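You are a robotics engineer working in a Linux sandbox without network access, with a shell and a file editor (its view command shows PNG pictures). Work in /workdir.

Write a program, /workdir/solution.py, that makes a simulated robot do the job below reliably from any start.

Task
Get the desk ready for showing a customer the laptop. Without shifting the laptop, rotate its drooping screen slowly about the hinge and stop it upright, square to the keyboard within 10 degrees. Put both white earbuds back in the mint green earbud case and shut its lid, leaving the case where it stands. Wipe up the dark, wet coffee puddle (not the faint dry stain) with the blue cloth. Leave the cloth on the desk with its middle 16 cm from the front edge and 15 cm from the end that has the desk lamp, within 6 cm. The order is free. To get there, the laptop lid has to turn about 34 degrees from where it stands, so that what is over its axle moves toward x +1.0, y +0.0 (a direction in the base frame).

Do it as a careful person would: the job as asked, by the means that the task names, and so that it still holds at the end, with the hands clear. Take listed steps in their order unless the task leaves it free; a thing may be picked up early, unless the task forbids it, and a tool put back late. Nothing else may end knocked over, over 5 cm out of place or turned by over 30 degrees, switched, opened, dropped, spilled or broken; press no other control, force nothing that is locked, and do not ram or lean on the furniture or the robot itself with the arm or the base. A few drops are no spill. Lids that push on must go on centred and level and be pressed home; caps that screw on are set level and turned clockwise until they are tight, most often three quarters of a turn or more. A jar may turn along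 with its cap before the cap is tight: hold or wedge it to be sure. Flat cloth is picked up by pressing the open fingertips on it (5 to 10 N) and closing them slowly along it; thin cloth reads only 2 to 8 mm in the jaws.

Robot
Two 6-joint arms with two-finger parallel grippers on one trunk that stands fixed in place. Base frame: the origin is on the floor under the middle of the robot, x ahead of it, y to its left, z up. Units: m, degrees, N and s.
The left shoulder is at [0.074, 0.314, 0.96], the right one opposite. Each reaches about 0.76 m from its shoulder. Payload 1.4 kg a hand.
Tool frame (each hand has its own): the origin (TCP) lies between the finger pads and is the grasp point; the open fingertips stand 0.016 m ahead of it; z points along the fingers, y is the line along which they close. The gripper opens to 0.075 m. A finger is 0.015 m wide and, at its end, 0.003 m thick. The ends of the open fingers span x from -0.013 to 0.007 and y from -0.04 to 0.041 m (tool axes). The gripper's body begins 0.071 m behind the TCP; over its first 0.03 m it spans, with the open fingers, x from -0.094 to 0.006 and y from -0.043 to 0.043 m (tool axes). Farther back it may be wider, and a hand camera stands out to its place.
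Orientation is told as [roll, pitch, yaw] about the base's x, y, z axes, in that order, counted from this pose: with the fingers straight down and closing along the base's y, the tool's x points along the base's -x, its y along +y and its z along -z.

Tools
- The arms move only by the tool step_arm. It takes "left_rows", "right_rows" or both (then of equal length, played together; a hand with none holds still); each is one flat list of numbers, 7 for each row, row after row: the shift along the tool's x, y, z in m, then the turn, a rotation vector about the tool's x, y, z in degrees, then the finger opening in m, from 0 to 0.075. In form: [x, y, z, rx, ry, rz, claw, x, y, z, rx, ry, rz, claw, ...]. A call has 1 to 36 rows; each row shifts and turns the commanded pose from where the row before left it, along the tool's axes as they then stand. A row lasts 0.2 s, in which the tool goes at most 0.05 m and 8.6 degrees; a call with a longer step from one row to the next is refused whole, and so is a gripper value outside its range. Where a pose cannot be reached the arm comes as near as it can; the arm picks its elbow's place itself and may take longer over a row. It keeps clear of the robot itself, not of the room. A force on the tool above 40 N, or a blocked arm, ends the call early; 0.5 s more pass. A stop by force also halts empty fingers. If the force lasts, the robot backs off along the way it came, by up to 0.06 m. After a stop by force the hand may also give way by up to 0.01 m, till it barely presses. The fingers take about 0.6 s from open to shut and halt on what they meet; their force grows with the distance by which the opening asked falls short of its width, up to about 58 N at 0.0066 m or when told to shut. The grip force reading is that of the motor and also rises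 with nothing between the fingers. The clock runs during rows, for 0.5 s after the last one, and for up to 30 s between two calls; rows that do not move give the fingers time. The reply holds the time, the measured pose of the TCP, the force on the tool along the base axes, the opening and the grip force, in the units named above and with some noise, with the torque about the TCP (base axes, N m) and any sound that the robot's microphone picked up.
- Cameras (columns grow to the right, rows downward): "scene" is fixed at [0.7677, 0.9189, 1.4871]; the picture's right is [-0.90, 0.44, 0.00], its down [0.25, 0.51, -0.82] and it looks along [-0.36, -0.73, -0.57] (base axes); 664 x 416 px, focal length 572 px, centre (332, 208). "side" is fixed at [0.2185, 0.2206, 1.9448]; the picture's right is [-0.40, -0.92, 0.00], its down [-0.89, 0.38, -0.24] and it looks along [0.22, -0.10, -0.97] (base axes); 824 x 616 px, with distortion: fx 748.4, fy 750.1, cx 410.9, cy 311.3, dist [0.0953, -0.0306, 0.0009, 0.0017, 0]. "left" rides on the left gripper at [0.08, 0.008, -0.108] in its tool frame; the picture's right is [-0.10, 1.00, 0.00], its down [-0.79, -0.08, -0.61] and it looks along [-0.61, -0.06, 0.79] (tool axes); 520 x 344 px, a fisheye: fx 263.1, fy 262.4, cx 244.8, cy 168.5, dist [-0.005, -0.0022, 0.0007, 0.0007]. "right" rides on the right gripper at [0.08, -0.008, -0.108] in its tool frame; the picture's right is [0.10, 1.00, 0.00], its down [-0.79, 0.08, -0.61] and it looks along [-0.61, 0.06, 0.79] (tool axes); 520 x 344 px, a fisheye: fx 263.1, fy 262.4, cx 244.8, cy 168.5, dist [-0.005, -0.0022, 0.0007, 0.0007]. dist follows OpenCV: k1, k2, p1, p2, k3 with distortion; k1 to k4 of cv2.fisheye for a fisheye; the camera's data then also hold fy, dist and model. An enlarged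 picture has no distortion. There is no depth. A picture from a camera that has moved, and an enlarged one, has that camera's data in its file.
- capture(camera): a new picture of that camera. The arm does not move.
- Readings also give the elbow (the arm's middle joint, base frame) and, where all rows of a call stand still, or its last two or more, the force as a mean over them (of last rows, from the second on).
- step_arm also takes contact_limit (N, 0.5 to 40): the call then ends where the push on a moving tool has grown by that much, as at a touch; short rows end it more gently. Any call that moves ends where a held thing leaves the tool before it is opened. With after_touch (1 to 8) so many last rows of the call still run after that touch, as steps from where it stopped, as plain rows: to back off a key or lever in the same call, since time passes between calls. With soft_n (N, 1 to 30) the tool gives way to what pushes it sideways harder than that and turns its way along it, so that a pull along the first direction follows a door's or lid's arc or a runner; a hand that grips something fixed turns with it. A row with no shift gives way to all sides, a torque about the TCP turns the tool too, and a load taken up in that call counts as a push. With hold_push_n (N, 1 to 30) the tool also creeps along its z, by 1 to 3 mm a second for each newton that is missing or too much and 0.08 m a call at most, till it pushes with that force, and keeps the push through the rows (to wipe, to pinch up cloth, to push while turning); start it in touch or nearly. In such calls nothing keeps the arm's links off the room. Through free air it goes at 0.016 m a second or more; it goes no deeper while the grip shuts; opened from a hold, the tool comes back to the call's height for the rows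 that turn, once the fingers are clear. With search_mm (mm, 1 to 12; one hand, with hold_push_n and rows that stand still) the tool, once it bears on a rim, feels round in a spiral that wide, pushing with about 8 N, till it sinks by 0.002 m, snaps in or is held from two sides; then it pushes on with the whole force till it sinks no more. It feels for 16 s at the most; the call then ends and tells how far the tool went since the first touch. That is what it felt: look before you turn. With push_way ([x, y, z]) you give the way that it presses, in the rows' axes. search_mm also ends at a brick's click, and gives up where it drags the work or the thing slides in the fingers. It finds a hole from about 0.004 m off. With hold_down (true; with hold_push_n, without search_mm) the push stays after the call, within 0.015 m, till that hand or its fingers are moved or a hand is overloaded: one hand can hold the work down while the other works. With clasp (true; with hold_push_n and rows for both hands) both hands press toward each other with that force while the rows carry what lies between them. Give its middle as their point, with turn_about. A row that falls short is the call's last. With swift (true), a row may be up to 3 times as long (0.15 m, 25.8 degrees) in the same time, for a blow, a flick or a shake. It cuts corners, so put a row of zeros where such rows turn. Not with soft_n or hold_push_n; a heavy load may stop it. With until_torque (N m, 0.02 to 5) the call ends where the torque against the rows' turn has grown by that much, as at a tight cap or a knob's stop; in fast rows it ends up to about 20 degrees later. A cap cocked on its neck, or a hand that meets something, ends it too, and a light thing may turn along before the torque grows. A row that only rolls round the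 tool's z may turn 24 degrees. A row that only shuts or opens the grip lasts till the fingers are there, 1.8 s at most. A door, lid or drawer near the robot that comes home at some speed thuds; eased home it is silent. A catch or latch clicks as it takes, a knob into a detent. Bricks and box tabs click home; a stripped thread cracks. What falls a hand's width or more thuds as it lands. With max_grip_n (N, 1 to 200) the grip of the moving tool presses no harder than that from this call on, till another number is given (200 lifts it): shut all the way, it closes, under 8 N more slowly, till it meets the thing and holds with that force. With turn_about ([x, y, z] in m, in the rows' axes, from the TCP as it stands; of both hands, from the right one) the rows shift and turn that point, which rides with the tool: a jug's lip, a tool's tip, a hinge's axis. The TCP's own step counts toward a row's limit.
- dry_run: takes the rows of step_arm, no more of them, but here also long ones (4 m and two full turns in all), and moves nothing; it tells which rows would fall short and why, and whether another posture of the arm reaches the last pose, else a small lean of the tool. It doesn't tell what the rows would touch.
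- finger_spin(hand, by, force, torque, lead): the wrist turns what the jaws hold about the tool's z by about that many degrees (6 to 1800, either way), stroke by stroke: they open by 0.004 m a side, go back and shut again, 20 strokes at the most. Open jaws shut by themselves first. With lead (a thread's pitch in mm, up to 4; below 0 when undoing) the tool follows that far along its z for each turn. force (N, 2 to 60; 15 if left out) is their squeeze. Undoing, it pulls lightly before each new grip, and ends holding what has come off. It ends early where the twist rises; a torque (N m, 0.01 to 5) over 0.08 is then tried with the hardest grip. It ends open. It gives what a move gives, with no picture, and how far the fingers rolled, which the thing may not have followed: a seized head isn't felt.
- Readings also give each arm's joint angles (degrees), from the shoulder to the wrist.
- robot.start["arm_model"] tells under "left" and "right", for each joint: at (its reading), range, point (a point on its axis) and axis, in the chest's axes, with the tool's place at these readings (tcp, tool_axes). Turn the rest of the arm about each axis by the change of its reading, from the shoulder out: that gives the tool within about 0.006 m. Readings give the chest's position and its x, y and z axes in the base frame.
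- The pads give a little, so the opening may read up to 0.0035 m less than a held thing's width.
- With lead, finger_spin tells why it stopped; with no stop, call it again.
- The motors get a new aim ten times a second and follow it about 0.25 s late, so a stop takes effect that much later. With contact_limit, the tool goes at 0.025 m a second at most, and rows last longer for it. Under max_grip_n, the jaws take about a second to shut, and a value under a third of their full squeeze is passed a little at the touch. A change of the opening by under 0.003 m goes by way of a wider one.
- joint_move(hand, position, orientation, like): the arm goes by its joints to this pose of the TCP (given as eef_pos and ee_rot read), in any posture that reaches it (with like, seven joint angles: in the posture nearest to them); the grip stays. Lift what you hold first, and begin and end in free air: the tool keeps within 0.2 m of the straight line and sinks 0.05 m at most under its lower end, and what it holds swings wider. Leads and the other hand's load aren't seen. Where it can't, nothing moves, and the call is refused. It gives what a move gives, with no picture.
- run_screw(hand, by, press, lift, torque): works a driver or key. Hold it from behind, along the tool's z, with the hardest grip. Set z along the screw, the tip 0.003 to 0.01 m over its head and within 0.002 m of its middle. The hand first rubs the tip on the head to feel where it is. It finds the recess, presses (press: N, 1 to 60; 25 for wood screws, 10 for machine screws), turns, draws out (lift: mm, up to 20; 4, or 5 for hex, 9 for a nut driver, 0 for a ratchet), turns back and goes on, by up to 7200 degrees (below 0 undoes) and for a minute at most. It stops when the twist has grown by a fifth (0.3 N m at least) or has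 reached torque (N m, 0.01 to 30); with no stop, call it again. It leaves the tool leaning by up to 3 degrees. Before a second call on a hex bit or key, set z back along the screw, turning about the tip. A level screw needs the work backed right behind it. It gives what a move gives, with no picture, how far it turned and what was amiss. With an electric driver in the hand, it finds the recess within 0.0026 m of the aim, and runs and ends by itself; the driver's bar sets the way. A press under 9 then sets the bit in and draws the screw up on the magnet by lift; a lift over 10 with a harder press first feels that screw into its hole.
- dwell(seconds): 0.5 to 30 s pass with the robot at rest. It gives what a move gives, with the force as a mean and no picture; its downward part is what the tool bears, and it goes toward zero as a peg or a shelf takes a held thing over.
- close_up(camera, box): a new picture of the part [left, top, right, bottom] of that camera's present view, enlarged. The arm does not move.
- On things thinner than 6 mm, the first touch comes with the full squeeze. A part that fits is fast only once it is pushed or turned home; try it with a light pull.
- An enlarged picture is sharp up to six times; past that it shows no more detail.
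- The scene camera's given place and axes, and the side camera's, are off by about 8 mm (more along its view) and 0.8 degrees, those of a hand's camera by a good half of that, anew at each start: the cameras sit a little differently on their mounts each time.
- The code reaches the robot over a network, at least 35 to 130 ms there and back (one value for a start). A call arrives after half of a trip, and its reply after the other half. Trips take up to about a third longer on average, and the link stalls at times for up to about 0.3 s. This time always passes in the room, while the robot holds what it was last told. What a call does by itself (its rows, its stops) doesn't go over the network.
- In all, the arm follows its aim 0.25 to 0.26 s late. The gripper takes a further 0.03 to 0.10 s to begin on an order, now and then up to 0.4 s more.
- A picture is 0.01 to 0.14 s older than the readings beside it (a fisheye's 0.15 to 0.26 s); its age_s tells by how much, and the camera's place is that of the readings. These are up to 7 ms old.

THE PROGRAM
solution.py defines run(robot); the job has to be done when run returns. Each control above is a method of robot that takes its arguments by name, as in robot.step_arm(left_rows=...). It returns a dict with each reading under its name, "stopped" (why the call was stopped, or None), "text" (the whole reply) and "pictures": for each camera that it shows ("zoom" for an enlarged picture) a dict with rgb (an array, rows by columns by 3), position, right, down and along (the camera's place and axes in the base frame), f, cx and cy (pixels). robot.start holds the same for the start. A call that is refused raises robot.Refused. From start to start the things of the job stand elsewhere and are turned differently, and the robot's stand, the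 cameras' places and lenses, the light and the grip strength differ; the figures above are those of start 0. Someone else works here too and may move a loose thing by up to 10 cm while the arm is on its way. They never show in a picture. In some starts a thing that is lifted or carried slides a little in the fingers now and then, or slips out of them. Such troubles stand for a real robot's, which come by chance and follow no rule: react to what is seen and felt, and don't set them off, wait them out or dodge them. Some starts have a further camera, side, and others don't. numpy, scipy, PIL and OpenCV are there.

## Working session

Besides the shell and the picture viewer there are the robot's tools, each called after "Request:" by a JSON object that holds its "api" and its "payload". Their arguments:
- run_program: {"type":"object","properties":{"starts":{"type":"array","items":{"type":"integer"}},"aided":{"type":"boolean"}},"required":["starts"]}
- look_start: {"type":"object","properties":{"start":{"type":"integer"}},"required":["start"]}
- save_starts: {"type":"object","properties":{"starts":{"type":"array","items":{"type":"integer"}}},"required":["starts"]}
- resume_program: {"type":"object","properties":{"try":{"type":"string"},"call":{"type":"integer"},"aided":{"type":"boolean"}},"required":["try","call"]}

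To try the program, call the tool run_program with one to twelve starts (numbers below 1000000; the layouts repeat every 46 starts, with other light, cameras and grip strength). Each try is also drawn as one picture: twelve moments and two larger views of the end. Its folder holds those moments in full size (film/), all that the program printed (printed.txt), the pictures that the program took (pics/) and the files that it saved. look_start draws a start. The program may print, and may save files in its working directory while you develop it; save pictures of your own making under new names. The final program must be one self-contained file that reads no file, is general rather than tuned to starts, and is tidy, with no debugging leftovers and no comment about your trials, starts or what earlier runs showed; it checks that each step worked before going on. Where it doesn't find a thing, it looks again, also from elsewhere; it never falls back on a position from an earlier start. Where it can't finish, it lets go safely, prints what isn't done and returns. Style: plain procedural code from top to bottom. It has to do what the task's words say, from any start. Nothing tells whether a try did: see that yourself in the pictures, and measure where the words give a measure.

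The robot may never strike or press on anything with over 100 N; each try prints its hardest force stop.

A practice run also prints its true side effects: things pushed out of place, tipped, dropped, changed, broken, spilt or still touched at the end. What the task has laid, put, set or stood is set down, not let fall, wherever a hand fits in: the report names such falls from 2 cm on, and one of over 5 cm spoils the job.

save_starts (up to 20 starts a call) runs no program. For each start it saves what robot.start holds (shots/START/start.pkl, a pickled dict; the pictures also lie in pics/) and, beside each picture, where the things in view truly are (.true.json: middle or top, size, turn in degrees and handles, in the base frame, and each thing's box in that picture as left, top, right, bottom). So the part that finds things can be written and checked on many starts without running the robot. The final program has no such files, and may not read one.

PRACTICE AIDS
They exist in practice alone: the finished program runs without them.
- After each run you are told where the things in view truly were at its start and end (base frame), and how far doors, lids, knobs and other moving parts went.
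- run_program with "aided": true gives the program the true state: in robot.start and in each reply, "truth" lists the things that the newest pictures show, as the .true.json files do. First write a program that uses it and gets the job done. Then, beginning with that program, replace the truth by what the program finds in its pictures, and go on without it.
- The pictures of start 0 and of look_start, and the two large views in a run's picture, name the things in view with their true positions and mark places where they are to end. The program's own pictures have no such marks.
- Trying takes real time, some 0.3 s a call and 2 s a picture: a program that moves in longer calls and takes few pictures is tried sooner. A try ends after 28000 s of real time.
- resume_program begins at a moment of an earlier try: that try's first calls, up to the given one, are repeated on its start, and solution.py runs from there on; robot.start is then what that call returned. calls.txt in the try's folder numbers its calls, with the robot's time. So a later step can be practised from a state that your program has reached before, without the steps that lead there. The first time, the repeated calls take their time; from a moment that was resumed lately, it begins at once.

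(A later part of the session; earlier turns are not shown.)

Request:
{"api": "run_program", "payload": {"starts": [4619,4623,4601,4631,4632,4635], "aided": true}}

```text
start 4619: the program ran to its end; ended at 235 s after 124 calls; force stops 0; side effects: none; picture: runs/032_start4619/film.png
truly, at the start (base frame, m): laptop lid middle [0.505, 0.4, 0.844], turned to 55.9 degrees (shut 0.0, open 115.0); white earbud middle [0.479, -0.031, 0.755], turned 60.0 degrees; mint earbud case top [0.342, -0.018, 0.752], turned 35.0 degrees; white earbud middle [0.533, 0.042, 0.755], turned -130.0 degrees; mint earbud case lid middle [0.316, 0.018, 0.785], turned to 110.5 degrees (shut 0.0, open 125.0); folded blue wiping cloth middle [0.69, -0.035, 0.753], its own corners [[0.603, 0.029, 0.751], [0.603, 0.022, 0.753], [0.607, 0.024, 0.754], [0.611, 0.027, 0.756]], 27% lying open; desk front corner top [0.45, -0.1, 0.75], turned -90.0 degrees; laptop control key middle [0.452, 0.512, 0.765], slid to -0.0 (shut 0.0, open 0.001); laptop fn key middle [0.452, 0.495, 0.765], slid to -0.0 (shut 0.0, open 0.001); laptop sys key middle [0.452, 0.478, 0.765], slid to -0.0 (shut 0.0, open 0.001); laptop shift key middle [0.469, 0.504, 0.765], slid to -0.0 (shut 0.0, open 0.001); laptop z key middle [0.469, 0.478, 0.765], slid to -0.0 (shut 0.0, open 0.001); laptop caps key middle [0.487, 0.508, 0.765], slid to -0.0 (shut 0.0, open 0.001); laptop a key middle [0.487, 0.486, 0.765], slid to -0.0 (shut 0.0, open 0.001); laptop s key middle [0.487, 0.47, 0.765], slid to -0.0 (shut 0.0, open 0.001); laptop tab key middle [0.504, 0.511, 0.765], slid to -0.0 (shut 0.0, open 0.001)
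truly, at the end (base frame, m): laptop lid middle [0.559, 0.4, 0.859], turned to 91.1 degrees (shut 0.0, open 115.0); white earbud middle [0.343, -0.027, 0.758], turned 104.0 degrees; mint earbud case top [0.344, -0.019, 0.752], turned 35.0 degrees; white earbud middle [0.346, -0.012, 0.758], turned -86.0 degrees; mint earbud case lid middle [0.345, -0.021, 0.773], turned to 0.0 degrees (shut 0.0, open 125.0); folded blue wiping cloth middle [0.69, -0.035, 0.753], its own corners [[0.603, 0.029, 0.751], [0.603, 0.022, 0.753], [0.607, 0.024, 0.754], [0.611, 0.027, 0.756]], 27% lying open; desk front corner top [0.45, -0.1, 0.75], turned -90.0 degrees; mint earbud case middle [0.347, -0.023, 0.757], turned 35.0 degrees; earbud case ring middle [0.366, -0.057, 0.752], turned to -0.0 degrees (shut 0.0, open 100.0); laptop right arrow key middle [0.448, 0.288, 0.765], slid to -0.0 (shut 0.0, open 0.001); laptop down arrow key middle [0.448, 0.308, 0.765], slid to -0.0 (shut 0.0, open 0.001); laptop second shift key middle [0.47, 0.301, 0.765], slid to -0.0 (shut 0.0, open 0.001); laptop power button middle [0.527, 0.272, 0.766], slid to -0.0 (shut 0.0, open 0.001); laptop up arrow key middle [0.456, 0.308, 0.765], slid to -0.0 (shut 0.0, open 0.001); laptop enter key middle [0.487, 0.297, 0.765], slid to -0.0 (shut 0.0, open 0.001); laptop backslash key middle [0.504, 0.291, 0.765], slid to -0.0 (shut 0.0, open 0.001)
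truly, parts that move: laptop lid turns from 0 (shut) to 115 (open) degrees: 55.9 at the start, 55.9 to 91.1 on the way, 91.1 at the end; mint earbud case lid turns from 0 (shut) to 125 (open) degrees: 110.5 at the start, 0 to 110.8 on the way, 0 at the end; laptop control key slides from 0 (shut) to 1 (open) mm: -0 at the start, -0 to -0 on the way, -0 at the end; laptop fn key slides from 0 (shut) to 1 (open) mm: -0 at the start, -0 to -0 on the way, -0 at the end; laptop sys key slides from 0 (shut) to 1 (open) mm: -0 at the start, -0 to -0 on the way, -0 at the end; laptop shift key slides from 0 (shut) to 1 (open) mm: -0 at the start, -0 to -0 on the way, -0 at the end; laptop z key slides from 0 (shut) to 1 (open) mm: -0 at the start, -0 to -0 on the way, -0 at the end; laptop caps key slides from 0 (shut) to 1 (open) mm: -0 at the start, -0 to -0 on the way, -0 at the end

start 4623: the program ran to its end; ended at 207 s after 122 calls; force stops 0; side effects: none; picture: runs/032_start4623/film.png
truly, at the start (base frame, m): laptop lid middle [0.505, 0.4, 0.844], turned to 55.9 degrees (shut 0.0, open 115.0); white earbud middle [0.473, 0.082, 0.755], turned 82.0 degrees; mint earbud case top [0.506, -0.07, 0.752], turned -69.0 degrees; white earbud middle [0.569, 0.125, 0.755], turned 150.0 degrees; mint earbud case lid middle [0.548, -0.054, 0.785], turned to 110.5 degrees (shut 0.0, open 125.0); folded blue wiping cloth middle [0.69, -0.035, 0.753], its own corners [[0.603, 0.029, 0.751], [0.603, 0.022, 0.753], [0.607, 0.024, 0.754], [0.611, 0.027, 0.756]], 27% lying open; desk front corner top [0.45, -0.1, 0.75], turned -90.0 degrees; laptop control key middle [0.452, 0.512, 0.765], slid to -0.0 (shut 0.0, open 0.001); laptop fn key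 middle [0.452, 0.495, 0.765], slid to -0.0 (shut 0.0, open 0.001); laptop sys key middle [0.452, 0.478, 0.765], slid to -0.0 (shut 0.0, open 0.001); laptop shift key middle [0.469, 0.504, 0.765], slid to -0.0 (shut 0.0, open 0.001); laptop alt key middle [0.452, 0.462, 0.765], slid to -0.0 (shut 0.0, open 0.001); laptop z key middle [0.469, 0.478, 0.765], slid to -0.0 (shut 0.0, open 0.001); laptop caps key middle [0.487, 0.508, 0.765], slid to -0.0 (shut 0.0, open 0.001); laptop x key middle [0.469, 0.462, 0.765], slid to -0.0 (shut 0.0, open 0.001); laptop a key middle [0.487, 0.486, 0.765], slid to -0.0 (shut 0.0, open 0.001)
truly, at the end (base frame, m): laptop lid middle [0.557, 0.4, 0.859], turned to 89.9 degrees (shut 0.0, open 115.0); white earbud middle [0.495, -0.065, 0.758], turned 112.0 degrees; mint earbud case top [0.499, -0.073, 0.752], turned -72.0 degrees; white earbud middle [0.505, -0.076, 0.758], turned 120.0 degrees; mint earbud case lid middle [0.497, -0.073, 0.773], turned to 0.0 degrees (shut 0.0, open 125.0); folded blue wiping cloth middle [0.69, -0.035, 0.753], its own corners [[0.603, 0.029, 0.751], [0.603, 0.022, 0.753], [0.607, 0.024, 0.754], [0.611, 0.027, 0.756]], 27% lying open; desk front corner top [0.45, -0.1, 0.75], turned -90.0 degrees; mint earbud case middle [0.495, -0.074, 0.757], turned -72.0 degrees; earbud case ring middle [0.456, -0.083, 0.752], turned to -0.0 degrees (shut 0.0, open 100.0); kitchen scale tare button middle [0.633, -0.299, 0.769], slid to -0.0 (shut 0.0, open 0.002); kitchen scale middle [0.725, -0.255, 0.759], turned -97.0 degrees; marker pen middle [0.625, 0.19, 0.759], turned -84.0 degrees; laptop power button middle [0.527, 0.272, 0.766], slid to -0.0 (shut 0.0, open 0.001); white screw pot middle [0.85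, -0.135, 0.77], turned -90.0 degrees; laptop delete key middle [0.537, 0.286, 0.765], slid to -0.0 (shut 0.0, open 0.001); laptop right arrow key middle [0.448, 0.288, 0.765], slid to -0.0 (shut 0.0, open 0.001)
truly, parts that move: laptop lid turns from 0 (shut) to 115 (open) degrees: 55.9 at the start, 55.9 to 89.9 on the way, 89.9 at the end; mint earbud case lid turns from 0 (shut) to 125 (open) degrees: 110.5 at the start, 0 to 112.1 on the way, 0 at the end; laptop control key slides from 0 (shut) to 1 (open) mm: -0 at the start, -0 to -0 on the way, -0 at the end; laptop fn key slides from 0 (shut) to 1 (open) mm: -0 at the start, -0 to -0 on the way, -0 at the end; laptop sys key slides from 0 (shut) to 1 (open) mm: -0 at the start, -0 to -0 on the way, -0 at the end; laptop shift key slides from 0 (shut) to 1 (open) mm: -0 at the start, -0 to -0 on the way, -0 at the end; laptop alt key slides from 0 (shut) to 1 (open) mm: -0 at the start, -0 to -0 on the way, -0 at the end; laptop z key slides from 0 (shut) to 1 (open) mm: -0 at the start, -0 to -0 on the way, -0 at the end

start 4601: the program ran to its end; ended at 252 s after 130 calls; force stops 0; side effects: none; picture: runs/032_start4601/film.png
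truly, at the start (base frame, m): laptop lid middle [0.505, 0.4, 0.844], turned to 55.9 degrees (shut 0.0, open 115.0); white earbud middle [0.416, -0.085, 0.755], turned 65.0 degrees; mint earbud case top [0.365, -0.008, 0.752], turned -72.0 degrees; white earbud middle [0.559, 0.069, 0.755], turned -100.0 degrees; mint earbud case lid middle [0.407, 0.006, 0.785], turned to 110.5 degrees (shut 0.0, open 125.0); folded blue wiping cloth middle [0.69, -0.035, 0.753], its own corners [[0.603, 0.029, 0.751], [0.603, 0.022, 0.753], [0.607, 0.024, 0.754], [0.611, 0.027, 0.756]], 27% lying open; desk front corner top [0.45, -0.1, 0.75], turned -90.0 degrees; laptop control key middle [0.452, 0.512, 0.765], slid to -0.0 (shut 0.0, open 0.001); laptop shift key middle [0.469, 0.504, 0.765], slid to -0.0 (shut 0.0, open 0.001); laptop caps key middle [0.487, 0.508, 0.765], slid to -0.0 (shut 0.0, open 0.001); laptop tab key middle [0.504, 0.511, 0.765], slid to -0.0 (shut 0.0, open 0.001); kitchen scale tare button middle [0.633, -0.299, 0.769], slid to -0.0 (shut 0.0, open 0.002); laptop space key middle [0.452, 0.412, 0.765], slid to -0.0 (shut 0.0, open 0.001); laptop v key middle [0.469, 0.429, 0.765], slid to -0.0 (shut 0.0, open 0.001); laptop w key middle [0.504, 0.475, 0.765], slid to -0.0 (shut 0.0, open 0.001); laptop f key middle [0.487, 0.438, 0.765], slid to -0.0 (shut 0.0, open 0.001)
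truly, at the end (base frame, m): laptop lid middle [0.562, 0.4, 0.859], turned to 93.2 degrees (shut 0.0, open 115.0); white earbud middle [0.367, 0.002, 0.758], turned 72.0 degrees; mint earbud case top [0.36, -0.007, 0.752], turned -67.0 degrees; white earbud middle [0.359, -0.013, 0.758], turned -122.0 degrees; mint earbud case lid middle [0.359, -0.007, 0.773], turned to 0.0 degrees (shut 0.0, open 125.0); folded blue wiping cloth middle [0.69, -0.035, 0.753], its own corners [[0.603, 0.029, 0.751], [0.603, 0.022, 0.753], [0.607, 0.024, 0.754], [0.611, 0.027, 0.756]], 27% lying open; desk front corner top [0.45, -0.1, 0.75], turned -90.0 degrees; mint earbud case middle [0.357, -0.008, 0.757], turned -67.0 degrees; earbud case ring middle [0.318, -0.02, 0.752], turned to -0.0 degrees (shut 0.0, open 100.0); laptop right arrow key middle [0.448, 0.288, 0.765], slid to -0.0 (shut 0.0, open 0.001); laptop second shift key middle [0.47, 0.301, 0.765], slid to -0.0 (shut 0.0, open 0.001); laptop down arrow key middle [0.448, 0.308, 0.765], slid to -0.0 (shut 0.0, open 0.001); marker pen middle [0.625, 0.19, 0.759], turned -84.0 degrees; laptop enter key middle [0.487, 0.297, 0.765], slid to -0.0 (shut 0.0, open 0.001); laptop up arrow key middle [0.456, 0.308, 0.765], slid to -0.0 (shut 0.0, open 0.001); laptop backslash key middle [0.504, 0.291, 0.765], slid to -0.0 (shut 0.0, open 0.001)
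truly, parts that move: laptop lid turns from 0 (shut) to 115 (open) degrees: 55.9 at the start, 55.9 to 93.2 on the way, 93.2 at the end; mint earbud case lid turns from 0 (shut) to 125 (open) degrees: 110.5 at the start, 0 to 110.7 on the way, 0 at the end; laptop control key slides from 0 (shut) to 1 (open) mm: -0 at the start, -0 to -0 on the way, -0 at the end; laptop shift key slides from 0 (shut) to 1 (open) mm: -0 at the start, -0 to -0 on the way, -0 at the end; laptop caps key slides from 0 (shut) to 1 (open) mm: -0 at the start, -0 to -0 on the way, -0 at the end; laptop tab key slides from 0 (shut) to 1 (open) mm: -0 at the start, -0 to -0 on the way, -0 at the end; kitchen scale tare button slides from 0 (shut) to 2 (open) mm: -0 at the start, -0 to -0 on the way, -0 at the end; laptop space key slides from 0 (shut) to 1 (open) mm: -0 at the start, -0 to -0 on the way, -0 at the end

start 4631: the program ran to its end; ended at 227 s after 137 calls; force stops 0; side effects: none; picture: runs/032_start4631/film.png
truly, at the start (base frame, m): laptop lid middle [0.455, 0.4, 0.844], turned to 55.9 degrees (shut 0.0, open 115.0); white earbud middle [0.399, 0.046, 0.755], turned 129.0 degrees; mint earbud case top [0.293, 0.037, 0.752], turned 134.0 degrees; white earbud middle [0.431, 0.093, 0.755], turned 24.0 degrees; mint earbud case lid middle [0.261, 0.006, 0.785], turned to 110.5 degrees (shut 0.0, open 125.0); folded blue wiping cloth middle [0.64, -0.035, 0.753], its own corners [[0.553, 0.029, 0.751], [0.553, 0.022, 0.753], [0.557, 0.024, 0.754], [0.561, 0.027, 0.756]], 27% lying open; desk front corner top [0.4, -0.1, 0.75], turned -90.0 degrees; laptop control key middle [0.402, 0.512, 0.765], slid to -0.0 (shut 0.0, open 0.001);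 laptop fn key middle [0.402, 0.495, 0.765], slid to -0.0 (shut 0.0, open 0.001); laptop sys key middle [0.402, 0.478, 0.765], slid to -0.0 (shut 0.0, open 0.001); laptop shift key middle [0.419, 0.504, 0.765], slid to -0.0 (shut 0.0, open 0.001); kitchen scale tare button middle [0.583, -0.299, 0.769], slid to -0.0 (shut 0.0, open 0.002); laptop alt key middle [0.402, 0.462, 0.765], slid to -0.0 (shut 0.0, open 0.001); laptop caps key middle [0.437, 0.508, 0.765], slid to -0.0 (shut 0.0, open 0.001); laptop tab key middle [0.454, 0.511, 0.765], slid to -0.0 (shut 0.0, open 0.001); laptop backtick key middle [0.472, 0.516, 0.765], slid to -0.0 (shut 0.0, open 0.001)
truly, at the end (base frame, m): laptop lid middle [0.511, 0.4, 0.859], turned to 92.8 degrees (shut 0.0, open 115.0); white earbud middle [0.297, 0.029, 0.758], turned -82.0 degrees; mint earbud case top [0.296, 0.039, 0.752], turned 133.0 degrees; white earbud middle [0.29, 0.043, 0.758], turned -42.0 degrees; mint earbud case lid middle [0.297, 0.04, 0.773], turned to 0.0 degrees (shut 0.0, open 125.0); folded blue wiping cloth middle [0.64, -0.035, 0.753], its own corners [[0.553, 0.029, 0.751], [0.553, 0.022, 0.753], [0.557, 0.024, 0.754], [0.561, 0.027, 0.756]], 27% lying open; desk front corner top [0.4, -0.1, 0.75], turned -90.0 degrees; mint earbud case middle [0.299, 0.042, 0.757], turned 133.0 degrees; earbud case ring middle [0.331, 0.066, 0.752], turned to -0.0 degrees (shut 0.0, open 100.0); laptop right arrow key middle [0.398, 0.288, 0.765], slid to -0.0 (shut 0.0, open 0.001); laptop down arrow key middle [0.398, 0.308, 0.765], slid to -0.0 (shut 0.0, open 0.001); laptop second shift key middle [0.42, 0.301, 0.765], slid to -0.0 (shut 0.0, open 0.001); laptop up arrow key middle [0.406, 0.308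, 0.765], slid to -0.0 (shut 0.0, open 0.001); laptop enter key middle [0.437, 0.297, 0.765], slid to -0.0 (shut 0.0, open 0.001); laptop power button middle [0.477, 0.272, 0.766], slid to -0.0 (shut 0.0, open 0.001); laptop backslash key middle [0.454, 0.291, 0.765], slid to -0.0 (shut 0.0, open 0.001)
truly, parts that move: laptop lid turns from 0 (shut) to 115 (open) degrees: 55.9 at the start, 55.9 to 92.8 on the way, 92.8 at the end; mint earbud case lid turns from 0 (shut) to 125 (open) degrees: 110.5 at the start, 0 to 110.6 on the way, 0 at the end; laptop control key slides from 0 (shut) to 1 (open) mm: -0 at the start, -0 to -0 on the way, -0 at the end; laptop fn key slides from 0 (shut) to 1 (open) mm: -0 at the start, -0 to -0 on the way, -0 at the end; laptop sys key slides from 0 (shut) to 1 (open) mm: -0 at the start, -0 to -0 on the way, -0 at the end; laptop shift key slides from 0 (shut) to 1 (open) mm: -0 at the start, -0 to -0 on the way, -0 at the end; kitchen scale tare button slides from 0 (shut) to 2 (open) mm: -0 at the start, -0 to -0 on the way, -0 at the end; laptop alt key slides from 0 (shut) to 1 (open) mm: -0 at the start, -0 to -0 on the way, -0 at the end

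start 4632: the program ran to its end; ended at 246 s after 138 calls; force stops 0; side effects: none; picture: runs/032_start4632/film.png
truly, at the start (base frame, m): laptop lid middle [0.505, 0.45, 0.844], turned to 55.9 degrees (shut 0.0, open 115.0); white earbud middle [0.456, 0.127, 0.755], turned 148.0 degrees; mint earbud case top [0.376, -0.017, 0.752], turned -141.0 degrees; white earbud middle [0.503, 0.193, 0.755], turned 94.0 degrees; mint earbud case lid middle [0.404, -0.052, 0.785], turned to 110.5 degrees (shut 0.0, open 125.0); folded blue wiping cloth middle [0.69, 0.015, 0.753], its own corners [[0.603, 0.079, 0.751], [0.603, 0.072, 0.753], [0.607, 0.074, 0.754], [0.611, 0.077, 0.756]], 27% lying open; desk front corner top [0.45, -0.05, 0.75], turned -90.0 degrees; laptop control key middle [0.452, 0.562, 0.765], slid to -0.0 (shut 0.0, open 0.001); laptop fn key middle [0.452, 0.545, 0.765], slid to -0.0 (shut 0.0, open 0.001); laptop sys key middle [0.452, 0.528, 0.765], slid to -0.0 (shut 0.0, open 0.001); laptop alt key middle [0.452, 0.512, 0.765], slid to -0.0 (shut 0.0, open 0.001); laptop shift key middle [0.469, 0.554, 0.765], slid to -0.0 (shut 0.0, open 0.001); laptop z key middle [0.469, 0.528, 0.765], slid to -0.0 (shut 0.0, open 0.001); laptop x key middle [0.469, 0.512, 0.765], slid to -0.0 (shut 0.0, open 0.001); laptop caps key middle [0.487, 0.558, 0.765], slid to -0.0 (shut 0.0, open 0.001); laptop c key middle [0.469, 0.496, 0.765], slid to -0.0 (shut 0.0, open 0.001)
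truly, at the end (base frame, m): laptop lid middle [0.559, 0.45, 0.859], turned to 91.7 degrees (shut 0.0, open 115.0); white earbud middle [0.371, -0.022, 0.758], turned -139.0 degrees; mint earbud case top [0.374, -0.014, 0.752], turned -142.0 degrees; white earbud middle [0.383, -0.013, 0.758], turned 36.0 degrees; mint earbud case lid middle [0.373, -0.013, 0.773], turned to 0.0 degrees (shut 0.0, open 125.0); folded blue wiping cloth middle [0.69, 0.015, 0.753], its own corners [[0.603, 0.079, 0.751], [0.603, 0.072, 0.753], [0.607, 0.074, 0.754], [0.611, 0.077, 0.756]], 27% lying open; desk front corner top [0.45, -0.05, 0.75], turned -90.0 degrees; mint earbud case middle [0.372, -0.011, 0.757], turned -142.0 degrees; earbud case ring middle [0.35, 0.022, 0.752], turned to -0.0 degrees (shut 0.0, open 100.0); laptop right arrow key middle [0.448, 0.338, 0.765], slid to -0.0 (shut 0.0, open 0.001); kitchen scale tare button middle [0.633, -0.249, 0.769], slid to -0.0 (shut 0.0, open 0.002); marker pen middle [0.625, 0.24, 0.759], turned -84.0 degrees; laptop power button middle [0.527, 0.322, 0.766], slid to -0.0 (shut 0.0, open 0.001); laptop second shift key middle [0.47, 0.351, 0.765], slid to -0.0 (shut 0.0, open 0.001); laptop down arrow key middle [0.448, 0.358, 0.765], slid to -0.0 (shut 0.0, open 0.001); laptop enter key middle [0.487, 0.347, 0.765], slid to -0.0 (shut 0.0, open 0.001)
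truly, parts that move: laptop lid turns from 0 (shut) to 115 (open) degrees: 55.9 at the start, 55.9 to 91.7 on the way, 91.7 at the end; mint earbud case lid turns from 0 (shut) to 125 (open) degrees: 110.5 at the start, 0 to 110.5 on the way, 0 at the end; laptop control key slides from 0 (shut) to 1 (open) mm: -0 at the start, -0 to -0 on the way, -0 at the end; laptop fn key slides from 0 (shut) to 1 (open) mm: -0 at the start, -0 to -0 on the way, -0 at the end; laptop sys key slides from 0 (shut) to 1 (open) mm: -0 at the start, -0 to -0 on the way, -0 at the end; laptop alt key slides from 0 (shut) to 1 (open) mm: -0 at the start, -0 to -0 on the way, -0 at the end; laptop shift key slides from 0 (shut) to 1 (open) mm: -0 at the start, -0 to -0 on the way, -0 at the end; laptop z key slides from 0 (shut) to 1 (open) mm: -0 at the start, -0 to -0 on the way, -0 at the end

start 4635: the program ran to its end; ended at 223 s after 122 calls; force stops 0; side effects: none; picture: runs/032_start4635/film.png
truly, at the start (base frame, m): laptop lid middle [0.505, 0.35, 0.844], turned to 55.9 degrees (shut 0.0, open 115.0); white earbud middle [0.477, -0.012, 0.755], turned 77.0 degrees; mint earbud case top [0.371, -0.09, 0.752], turned -135.0 degrees; white earbud middle [0.499, 0.058, 0.755], turned -180.0 degrees; mint earbud case lid middle [0.402, -0.122, 0.785], turned to 110.5 degrees (shut 0.0, open 125.0); folded blue wiping cloth middle [0.69, -0.085, 0.753], its own corners [[0.603, -0.021, 0.751], [0.603, -0.028, 0.753], [0.607, -0.026, 0.754], [0.611, -0.023, 0.756]], 27% lying open; desk front corner top [0.45, -0.15, 0.75], turned -90.0 degrees; laptop control key middle [0.452, 0.462, 0.765], slid to -0.0 (shut 0.0, open 0.001); laptop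 fn key middle [0.452, 0.445, 0.765], slid to -0.0 (shut 0.0, open 0.001); laptop shift key middle [0.469, 0.454, 0.765], slid to -0.0 (shut 0.0, open 0.001); laptop sys key middle [0.452, 0.428, 0.765], slid to -0.0 (shut 0.0, open 0.001); laptop caps key middle [0.487, 0.458, 0.765], slid to -0.0 (shut 0.0, open 0.001); laptop alt key middle [0.452, 0.412, 0.765], slid to -0.0 (shut 0.0, open 0.001); laptop z key middle [0.469, 0.428, 0.765], slid to -0.0 (shut 0.0, open 0.001); mint earbud case middle [0.368, -0.087, 0.757], turned -135.0 degrees; laptop a key middle [0.487, 0.436, 0.765], slid to -0.0 (shut 0.0, open 0.001)
truly, at the end (base frame, m): laptop lid middle [0.561, 0.35, 0.859], turned to 92.8 degrees (shut 0.0, open 115.0); white earbud middle [0.369, -0.095, 0.759], turned 83.0 degrees; mint earbud case top [0.37, -0.089, 0.752], turned -134.0 degrees; white earbud middle [0.373, -0.085, 0.758], turned -82.0 degrees; mint earbud case lid middle [0.369, -0.088, 0.773], turned to -0.0 degrees (shut 0.0, open 125.0); folded blue wiping cloth middle [0.69, -0.085, 0.753], its own corners [[0.603, -0.021, 0.751], [0.603, -0.028, 0.753], [0.607, -0.026, 0.754], [0.611, -0.023, 0.756]], 27% lying open; desk front corner top [0.45, -0.15, 0.75], turned -90.0 degrees; mint earbud case middle [0.367, -0.086, 0.757], turned -134.0 degrees; earbud case ring middle [0.342, -0.056, 0.752], turned to -0.0 degrees (shut 0.0, open 100.0); laptop right arrow key middle [0.448, 0.238, 0.765], slid to -0.0 (shut 0.0, open 0.001); laptop power button middle [0.527, 0.222, 0.766], slid to -0.0 (shut 0.0, open 0.001); marker pen middle [0.625, 0.14, 0.759], turned -84.0 degrees; laptop second shift key middle [0.47, 0.251, 0.765], slid to -0.0 (shut 0.0, open 0.001); laptop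 down arrow key middle [0.448, 0.258, 0.765], slid to -0.0 (shut 0.0, open 0.001); laptop enter key middle [0.487, 0.247, 0.765], slid to -0.0 (shut 0.0, open 0.001); laptop up arrow key middle [0.456, 0.258, 0.765], slid to -0.0 (shut 0.0, open 0.001)
truly, parts that move: laptop lid turns from 0 (shut) to 115 (open) degrees: 55.9 at the start, 55.9 to 92.8 on the way, 92.8 at the end; mint earbud case lid turns from 0 (shut) to 125 (open) degrees: 110.5 at the start, -0 to 110.9 on the way, -0 at the end; laptop control key slides from 0 (shut) to 1 (open) mm: -0 at the start, -0 to -0 on the way, -0 at the end; laptop fn key slides from 0 (shut) to 1 (open) mm: -0 at the start, -0 to -0 on the way, -0 at the end; laptop shift key slides from 0 (shut) to 1 (open) mm: -0 at the start, -0 to -0 on the way, -0 at the end; laptop sys key slides from 0 (shut) to 1 (open) mm: -0 at the start, -0 to -0 on the way, -0 at the end; laptop caps key slides from 0 (shut) to 1 (open) mm: -0 at the start, -0 to -0 on the way, -0 at the end; laptop alt key slides from 0 (shut) to 1 (open) mm: -0 at the start, -0 to -0 on the way, -0 at the end
```

```bash
cd /workdir; for d in runs/032_*; do echo "== $d"; cut -d' ' -f3- $d/log.txt | cut -c1-130 | sed -n '1p;8,$p'; done
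```

```text
== runs/032_start4601
left az -70 tilt 10 lean -15 case yaw 15
s tip [24.3  2.2 32.6] lid 38.5 pivot [4.8 1.3 0. ] ring -0.0
s tip [31.3  3.6 19.1] lid 14.9 pivot [4.8 1.3 0. ] ring -0.0
s tip [30.6  0.3 17.1] lid 11.4 pivot [4.8 1.3 0. ] ring -0.0
s tip [32.8  2.9 13.8] lid 0.0 pivot [4.8 1.3 0. ] ring -0.0 heard: click
s tip [30.5  1.8 76.1] lid 0.0 pivot [4.8 1.3 0. ] ring -0.0
== runs/032_start4619
left az -144 tilt 0 lean 15 case yaw 127
s tip [21.5 -0.2 31.8] lid 39.7 pivot [3.6 0.2 0. ] ring -0.0
s tip [30.8  0.6 20.3] lid 16.2 pivot [3.6 0.2 0. ] ring -0.0
s tip [31.7  0.3 17.6] lid 10.9 pivot [3.6 0.2 0. ] ring -0.0
s tip [32.5 -0.4 15.5] lid 0.0 pivot [3.6 0.2 0. ] ring -0.0 heard: click
s tip [31.1 -1.5 78.5] lid 0.0 pivot [3.6 0.2 0. ] ring -0.0
== runs/032_start4623
right az 109 tilt 10 lean -15 case yaw 380
s tip [25.3 -0.6 34.3] lid 39.3 pivot [ 7.  -1.7  0. ] ring -0.0
s tip [33.  -1.2 20.2] lid 12.6 pivot [ 7.  -1.7  0. ] ring -0.0
s tip [32.5  0.2 19.5] lid 12.6 pivot [ 7.  -1.7  0. ] ring -0.0
s tip [33.1 -0.2 16. ] lid 7.5 pivot [ 7.  -1.7  0. ] ring -0.0
s tip [32.9  0.1 14.4] lid 0.0 pivot [ 7.  -1.7  0. ] ring -0.0 heard: click
s tip [33.7 -1.7 76. ] lid 0.0 pivot [ 7.  -1.7  0. ] ring -0.0
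== runs/032_start4631
left az -50 tilt 0 lean 15 case yaw 220
s tip [25.9 -4.3 32.4] lid 41.4 pivot [ 4.2 -0.4  0. ] ring -0.0
s tip [33.1 -2.8 21.5] lid 21.2 pivot [ 4.2 -0.4  0. ] ring -0.0
s tip [33.1 -2.6 17.6] lid 14.5 pivot [ 4.2 -0.4  0. ] ring -0.0
s tip [32.5  0.1 17. ] lid 13.4 pivot [ 4.2 -0.4  0. ] ring -0.0
s tip [31.7  2.  16.4] lid 12.8 pivot [ 4.2 -0.4  0. ] ring -0.0
s tip [35.  -1.5 13.7] lid 0.0 pivot [ 4.2 -0.4  0. ] ring -0.0 heard: click
s tip [33.9 -1.3 77. ] lid 0.0 pivot [ 4.2 -0.4  0. ] ring -0.0
== runs/032_start4632
right az 34 tilt -0 lean 15 case yaw 305
s tip [24.2 -1.5 31.8] lid 43.6 pivot [3.6 0.1 0. ] ring -0.0
s tip [32.4 -1.9 20.4] lid 23.1 pivot [3.6 0.1 0. ] ring -0.0
s tip [30.7 -1.4 16.6] lid 17.7 pivot [3.6 0.1 0. ] ring -0.0
s tip [32.   1.3 16.6] lid 16.6 pivot [3.6 0.1 0. ] ring -0.0
s tip [32.1  0.1 15.1] lid 14.3 pivot [3.6 0.1 0. ] ring -0.0
s tip [33.3 -0.5 14.3] lid 12.6 pivot [3.6 0.1 0. ] ring -0.0
s tip [33.5  1.3 12.9] lid 10.3 pivot [3.6 0.1 0. ] ring -0.0
s tip [34.   0.8 10.2] lid 0.0 pivot [ 2.8 -0.5  0. ] ring -0.0 heard: click
s tip [36.6 -1.1 71.5] lid 0.0 pivot [ 2.8 -0.5  0. ] ring -0.0
== runs/032_start4635
right az 42 tilt 0 lean 15 case yaw -46
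s tip [23.3 -0.7 34.1] lid 47.2 pivot [ 2.8 -0.1  0. ] ring -0.0
s tip [31.7 -1.2 19.4] lid 17.1 pivot [2.1 0.7 0. ] ring -0.0
s tip [31.   1.9 16.7] lid 11.5 pivot [ 1.4 -0.   0. ] ring -0.0
s tip [32.6 -1.9 14.7] lid -0.0 pivot [ 1.4 -0.   0. ] ring -0.0 heard: click
s tip [31.4  0.7 78.1] lid -0.0 pivot [ 1.4 -0.   0. ] ring -0.0
```

```bash
cd /workdir; cat dev/e_d.py; for d in runs/029_*; do echo "== $d"; grep -E "INJ|inj|pinch_cloth [lr]|lay_cloth [lr]|drag_cloth [lr]|wipe [lr]|heard: [^c]" $d/log.txt | cut -c1-70 | tr '\n' '|'; echo; done
```

```text
real_run=run
def once(name,before=None,after=None):
    f=globals()[name];done=[]
    def g(*a,**k):
        first=not done;done.append(1)
        if first and before: LOG('INJECT',name);before(*a)
        r=f(*a,**k)
        if first and after: LOG('INJECT after',name);r=after(r,*a)
        return r
    globals()[name]=g
def lose(robot,hand,opening):
    set_jaws(robot,hand,opening);set_jaws(robot,hand,0.0,rows=6);raise Slip('injected')
def run(robot):
    h=int(robot.start["pictures"]["scene"]["rgb"].sum());rng=np.random.default_rng(h)
    if h%2: del robot.start["pictures"]["side"];LOG('NO SIDE')
    robot=instrument(robot)
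    watch('get_ready',lambda r,*a:'%s %s %s'%(desc(world['desk']),mm(mount['left']),mm(mount['right'])))
    watch('lay_cloth',lambda r,ro,h:'%s %s tip %s'%(h,att(aim[h][1]),mm((aim[h][0]+aim[h][1]@TIP-world['desk']['at'])@turn(2,world['desk']['yaw']))[:2]))
    watch('drag_cloth',lambda r,ro,h,st,e:'%s %s %s %d'%(h,att(aim[h][1]),mm(st),e))
    watch('wipe',lambda r,ro,h,*a:'%s %s'%(h,att(aim[h][1])))
    watch('hand_over',lambda r,ro,h,*a:'%s %s %s'%(h,att(aim[h][1]),mm(aim[h][0])))
    way=lambda lo,hi:rng.uniform(lo,hi)*heading(world['desk']['yaw']+180+rng.uniform(-110,110))
    def move(thing,d): LOG('  by',mm(d));thing['at']=thing['at']+d
    once('look_into_case',before=lambda r:move(world['case'],way(.05,.1)))
    once('pack_bud',before=lambda r:move(world['buds'][0],way(.03,.1)))
    def cloth(*a): d=way(.05,.1);LOG('  by',mm(d));world['cloth']=world['cloth']+d
    once('use_cloth',before=cloth)
    def drop(robot,hand,head,stem):
        if h//2%2: hand_over(robot,hand,head);raise Trouble('injected relay')
        shift(robot,hand,0.02*UP);lose(robot,hand,0.03)
    once('put_in_case',before=drop)
    def dropc(robot,hand,wet,turns):
        _,p,R=plan_wipe(hand,wet)
        if h//4%2: carry_cloth(robot,hand,p,R)
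        else: slide(robot,hand,at_height(0.7*aim[hand][0]+0.3*p,CARRY_Z))
        lose(robot,hand,0.05)
    once('wipe',before=dropc)
    real_run(robot)
    TAG[0]='end'
    c=fixed_cameras()[0]
    if 'case' in world: close_up(robot,c,world['case']['at'],0.06)
    if 'puddle' in world: close_up(robot,c,world['puddle'].mean(0),0.12)
== runs/029_start108
48 #9 INJECT look_into_case|67 #13 INJECT pack_bud|114 #20 INJECT drop_in_case|121 #20 TROUBLE in  pack_bud : injected relay|279 #40 INJECT use_cloth|317 #46 touch_down drag_cloth r want [690.5 -39.2 767.3] err [  0.8   |322 #46 drag_cloth right az 112 tilt -0 lean -45 [-39.3  -7.7  -0. ] 1|347 #50 touch_down pinch_cloth r want [631.3 -57.  770.2] err [ -2.   |358 #50 pinch_cloth right w 0.0051|358 #50 INJECT wipe|389 #54 touch_down pinch_cloth r want [582.5   0.1 770.2] err [ -1.2  |410 #54 pinch_cloth right w 0.0051|421 #54 touch_down wipe r want [397.4 128.8 784.1] err [ -5.7  -6.7 -1|444 #54 wipe right az 52 tilt 30 lean 0|460 #56 touch_down lay_cloth r want [ 446.3 -234.7  784.8] err [ -4.4 |465 #56 lay_cloth right az 10 tilt 24 lean -0 tip [148.2 147.9]|
== runs/029_start119
49 #8 INJECT look_into_case|68 #11 INJECT pack_bud|103 #15 INJECT drop_in_case|109 #15 TROUBLE in  pack_bud : injected|349 #39 INJECT use_cloth|371 #42 touch_down drag_cloth l want [709.1  28.  766.3] err [ 1.6 -0.|376 #42 drag_cloth left az 67 tilt 0 lean -50 [-29.4   6.2  -0. ] 0|407 #46 touch_down drag_cloth l want [684.   29.8 767.3] err [ 0.7 -0.|412 #46 drag_cloth left az 67 tilt -0 lean -45 [-58.7  12.3  -0. ] 0|437 #50 touch_down pinch_cloth l want [622.3  37.8 770.2] err [-1.7  1|453 #50 pinch_cloth left w 0.0058|453 #50 INJECT wipe|481 #54 touch_down pinch_cloth l want [593.9  83.8 771.2] err [-3.7 -0|492 #54 pinch_cloth left w 0.0058|502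 #54 touch_down wipe l want [454.  197.5 784.8] err [-14.    3.2 -1|526 #54 wipe left az -15 tilt 24 lean 0|539 #56 touch_down lay_cloth l want [ 488.4 -155.5  782.2] err [-1.7  |545 #56 lay_cloth left az -47 tilt 42 lean 0 tip [131.7 158.7]|
== runs/029_start121
47 #10 INJECT look_into_case|69 #13 INJECT pack_bud|122 #20 INJECT drop_in_case|132 #20 TROUBLE in  pack_bud : injected relay|293 #41 INJECT use_cloth|309 #43 touch_down pinch_cloth r want [ 657.8 -146.8  770.2] err [-1.8|325 #43 pinch_cloth right w 0.0065|325 #43 INJECT wipe|353 #47 touch_down pinch_cloth r want [610.3 -79.8 771.2] err [-5.   0|373 #47 pinch_cloth right w 0.0061|385 #47 touch_down wipe r want [387.1  47.1 784.8] err [ -6.   -5.6 -1|408 #47 wipe right az 31 tilt 24 lean 0|424 #49 touch_down lay_cloth r want [ 453.4 -314.3  784.8] err [ 0.5  |430 #49 lay_cloth right az -2 tilt 24 lean -0 tip [148.  150.5]|447 #53 touch_down drag_cloth r want [ 440.7 -294.8  772. ] err [-0.8 |452 #53 drag_cloth right az -14 tilt -0 lean -0 [ 41.3 -20.1  -0. ] 0|
== runs/029_start128
49 #8 INJECT look_into_case|68 #11 INJECT pack_bud|94 #15 INJECT drop_in_case|103 #15 TROUBLE in  pack_bud : injected relay|309 #40 INJECT use_cloth|356 #45 touch_down drag_cloth l want [683.2  30.8 767.3] err [-2.2  1.|361 #45 drag_cloth left az -113 tilt -0 lean 45 [-39.2   7.8  -0. ] 1|395 #49 touch_down pinch_cloth l want [626.3  41.  770.2] err [-3.3  4|410 #49 pinch_cloth left w 0.0046|410 #49 INJECT wipe|440 #53 touch_down pinch_cloth l want [578.4  90.9 772.1] err [-11.3  |457 #53 pinch_cloth left w 0.0072|469 #53 touch_down wipe l want [391.5 209.3 784.8] err [-21.    5.3 -1|492 #53 wipe left az -15 tilt 24 lean 0|508 #55 touch_down lay_cloth l want [ 464.7 -148.9  782.2] err [ -1.9 |514 #55 lay_cloth left az -48 tilt 42 lean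 -0 tip [152.1 159. ]|
== runs/029_start132
50 #8 INJECT look_into_case|73 #12 INJECT pack_bud|137 #20 INJECT drop_in_case|146 #20 TROUBLE in  pack_bud : injected relay|372 #42 INJECT use_cloth|398 #44 touch_down drag_cloth r want [682.5 -64.4 768.3] err [ -1.4  -|403 #44 drag_cloth right az -69 tilt 0 lean 40 [-29.7  -3.9  -0. ] 0|429 #48 touch_down pinch_cloth r want [632.6 -52.6 770.2] err [ -1.4  |446 #48 pinch_cloth right w 0.008|446 #48 INJECT wipe|481 #52 touch_down pinch_cloth l want [584.6   7.4 770.2] err [ 1.1 -2|500 #52 pinch_cloth left w 0.0067|511 #52 touch_down wipe l want [390.  153.9 784.8] err [-13.8   5.9  -|534 #52 wipe left az -8 tilt 24 lean 0|551 #54 touch_down wipe l want [401.9 105.7 784.8] err [-12.    4.6  -|566 #54 wipe left az -14 tilt 24 lean 0|578 #56 touch_down lay_cloth l want [ 452.4 -180.8  782.2] err [-0.9  |584 #56 lay_cloth left az -51 tilt 42 lean -0 tip [152.3 179.2]|606 #60 touch_down drag_cloth r want [ 453.6 -169.2  772. ] err [-0.9 |612 #60 drag_cloth right az 3 tilt 0 lean 0 [  9.6 -52.5  -0. ] 0|
== runs/029_start135
48 #8 INJECT look_into_case|72 #12 INJECT pack_bud|133 #19 INJECT drop_in_case|139 #19 TROUBLE in  pack_bud : injected relay|316 #42 INJECT use_cloth|339 #44 touch_down drag_cloth r want [715.8 -63.6 766.3] err [1.2 0.6 |345 #44 drag_cloth right az -70 tilt -0 lean 50 [-69.2 -10.2  -0. ] 0|370 #48 touch_down drag_cloth r want [654.4 -45.  769.1] err [-1.1  0.|375 #48 drag_cloth right az 113 tilt -0 lean -35 [-29.4  -6.   -0. ] 0|399 #52 touch_down pinch_cloth r want [623.  -57.5 770.2] err [-2.7 -1|419 #52 pinch_cloth right w 0.0056|419 #52 INJECT wipe|484 #71 touch_down pinch_cloth r want [444.4 153.  771.2] err [-2.5 -0|496 #71 pinch_cloth right w 0.0056|506 #71 touch_down wipe r want [441.7 154.9 782.2] err [-3.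  -0.3 -3.4|529 #71 wipe right az 19 tilt 42 lean 0|543 #73 touch_down lay_cloth r want [ 504.  -215.9  784.8] err [-0.  -|549 #73 lay_cloth right az 11 tilt 24 lean -0 tip [148.2 147.7]|
== runs/029_start199
72 #9 INJECT look_into_case|91 #13 INJECT pack_bud|135 #20 INJECT drop_in_case|141 #20 TROUBLE in  pack_bud : injected|297 #41 INJECT use_cloth|312 #43 touch_down pinch_cloth r want [ 395.  -490.9  772.8] err [ -3.|328 #43 pinch_cloth right w 0.0083|328 #43 INJECT wipe|353 #47 touch_down pinch_cloth r want [ 385.2 -391.4  772.8] err [ -5.|369 #47 pinch_cloth right w 0.0059|381 #47 touch_down wipe r want [ 316.6 -163.   786. ] err [ -6.8  -3.7|404 #47 wipe right az -49 tilt 6 lean 0|417 #49 touch_down lay_cloth r want [  88.9 -525.   785.5] err [ 0.   |424 #49 lay_cloth right az -66 tilt -12 lean -0 tip [148.8 134.3]|437 #53 touch_down drag_cloth r want [  74.9 -519.   770.9] err [ 0.3 |443 #53 drag_cloth right az -115 tilt -20 lean 0 [49.7 45.2 -0. ] 0|
== runs/029_start92
47 #8 INJECT look_into_case|84 #13 INJECT pack_bud|135 #20 INJECT drop_in_case|140 #20 TROUBLE in  pack_bud : injected|318 #40 INJECT use_cloth|354 #45 touch_down drag_cloth r want [702.5 -51.  767.3] err [-1.2  0.|359 #45 drag_cloth right az 111 tilt -0 lean -45 [-49.1  -9.4  -0. ] 1|383 #49 touch_down pinch_cloth r want [636.9 -66.9 770.2] err [-2.6 -1|398 #49 pinch_cloth right w 0.0058|398 #49 INJECT wipe|460 #68 touch_down pinch_cloth r want [418.3 128.1 772.1] err [-7.4 -3|475 #68 pinch_cloth right w 0.0061|485 #68 touch_down wipe r want [409.6 131.3 784.1] err [ -9.5 -10.2 -1|508 #68 wipe right az 20 tilt 30 lean 0|526 #70 touch_down wipe r want [393.  185.4 783. ] err [-5.7 -8.4 -9. |541 #70 wipe right az 9 tilt 36 lean 10|558 #72 touch_down lay_cloth r want [ 485.4 -248.4  784.8] err [ -4.4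 |563 #72 lay_cloth right az 7 tilt 24 lean 0 tip [148.1 148.7]|581 #76 touch_down drag_cloth r want [ 476.9 -272.   772. ] err [-2.5 |587 #76 drag_cloth right az -11 tilt 0 lean 0 [41.8 26.7 -0. ] 0|
```

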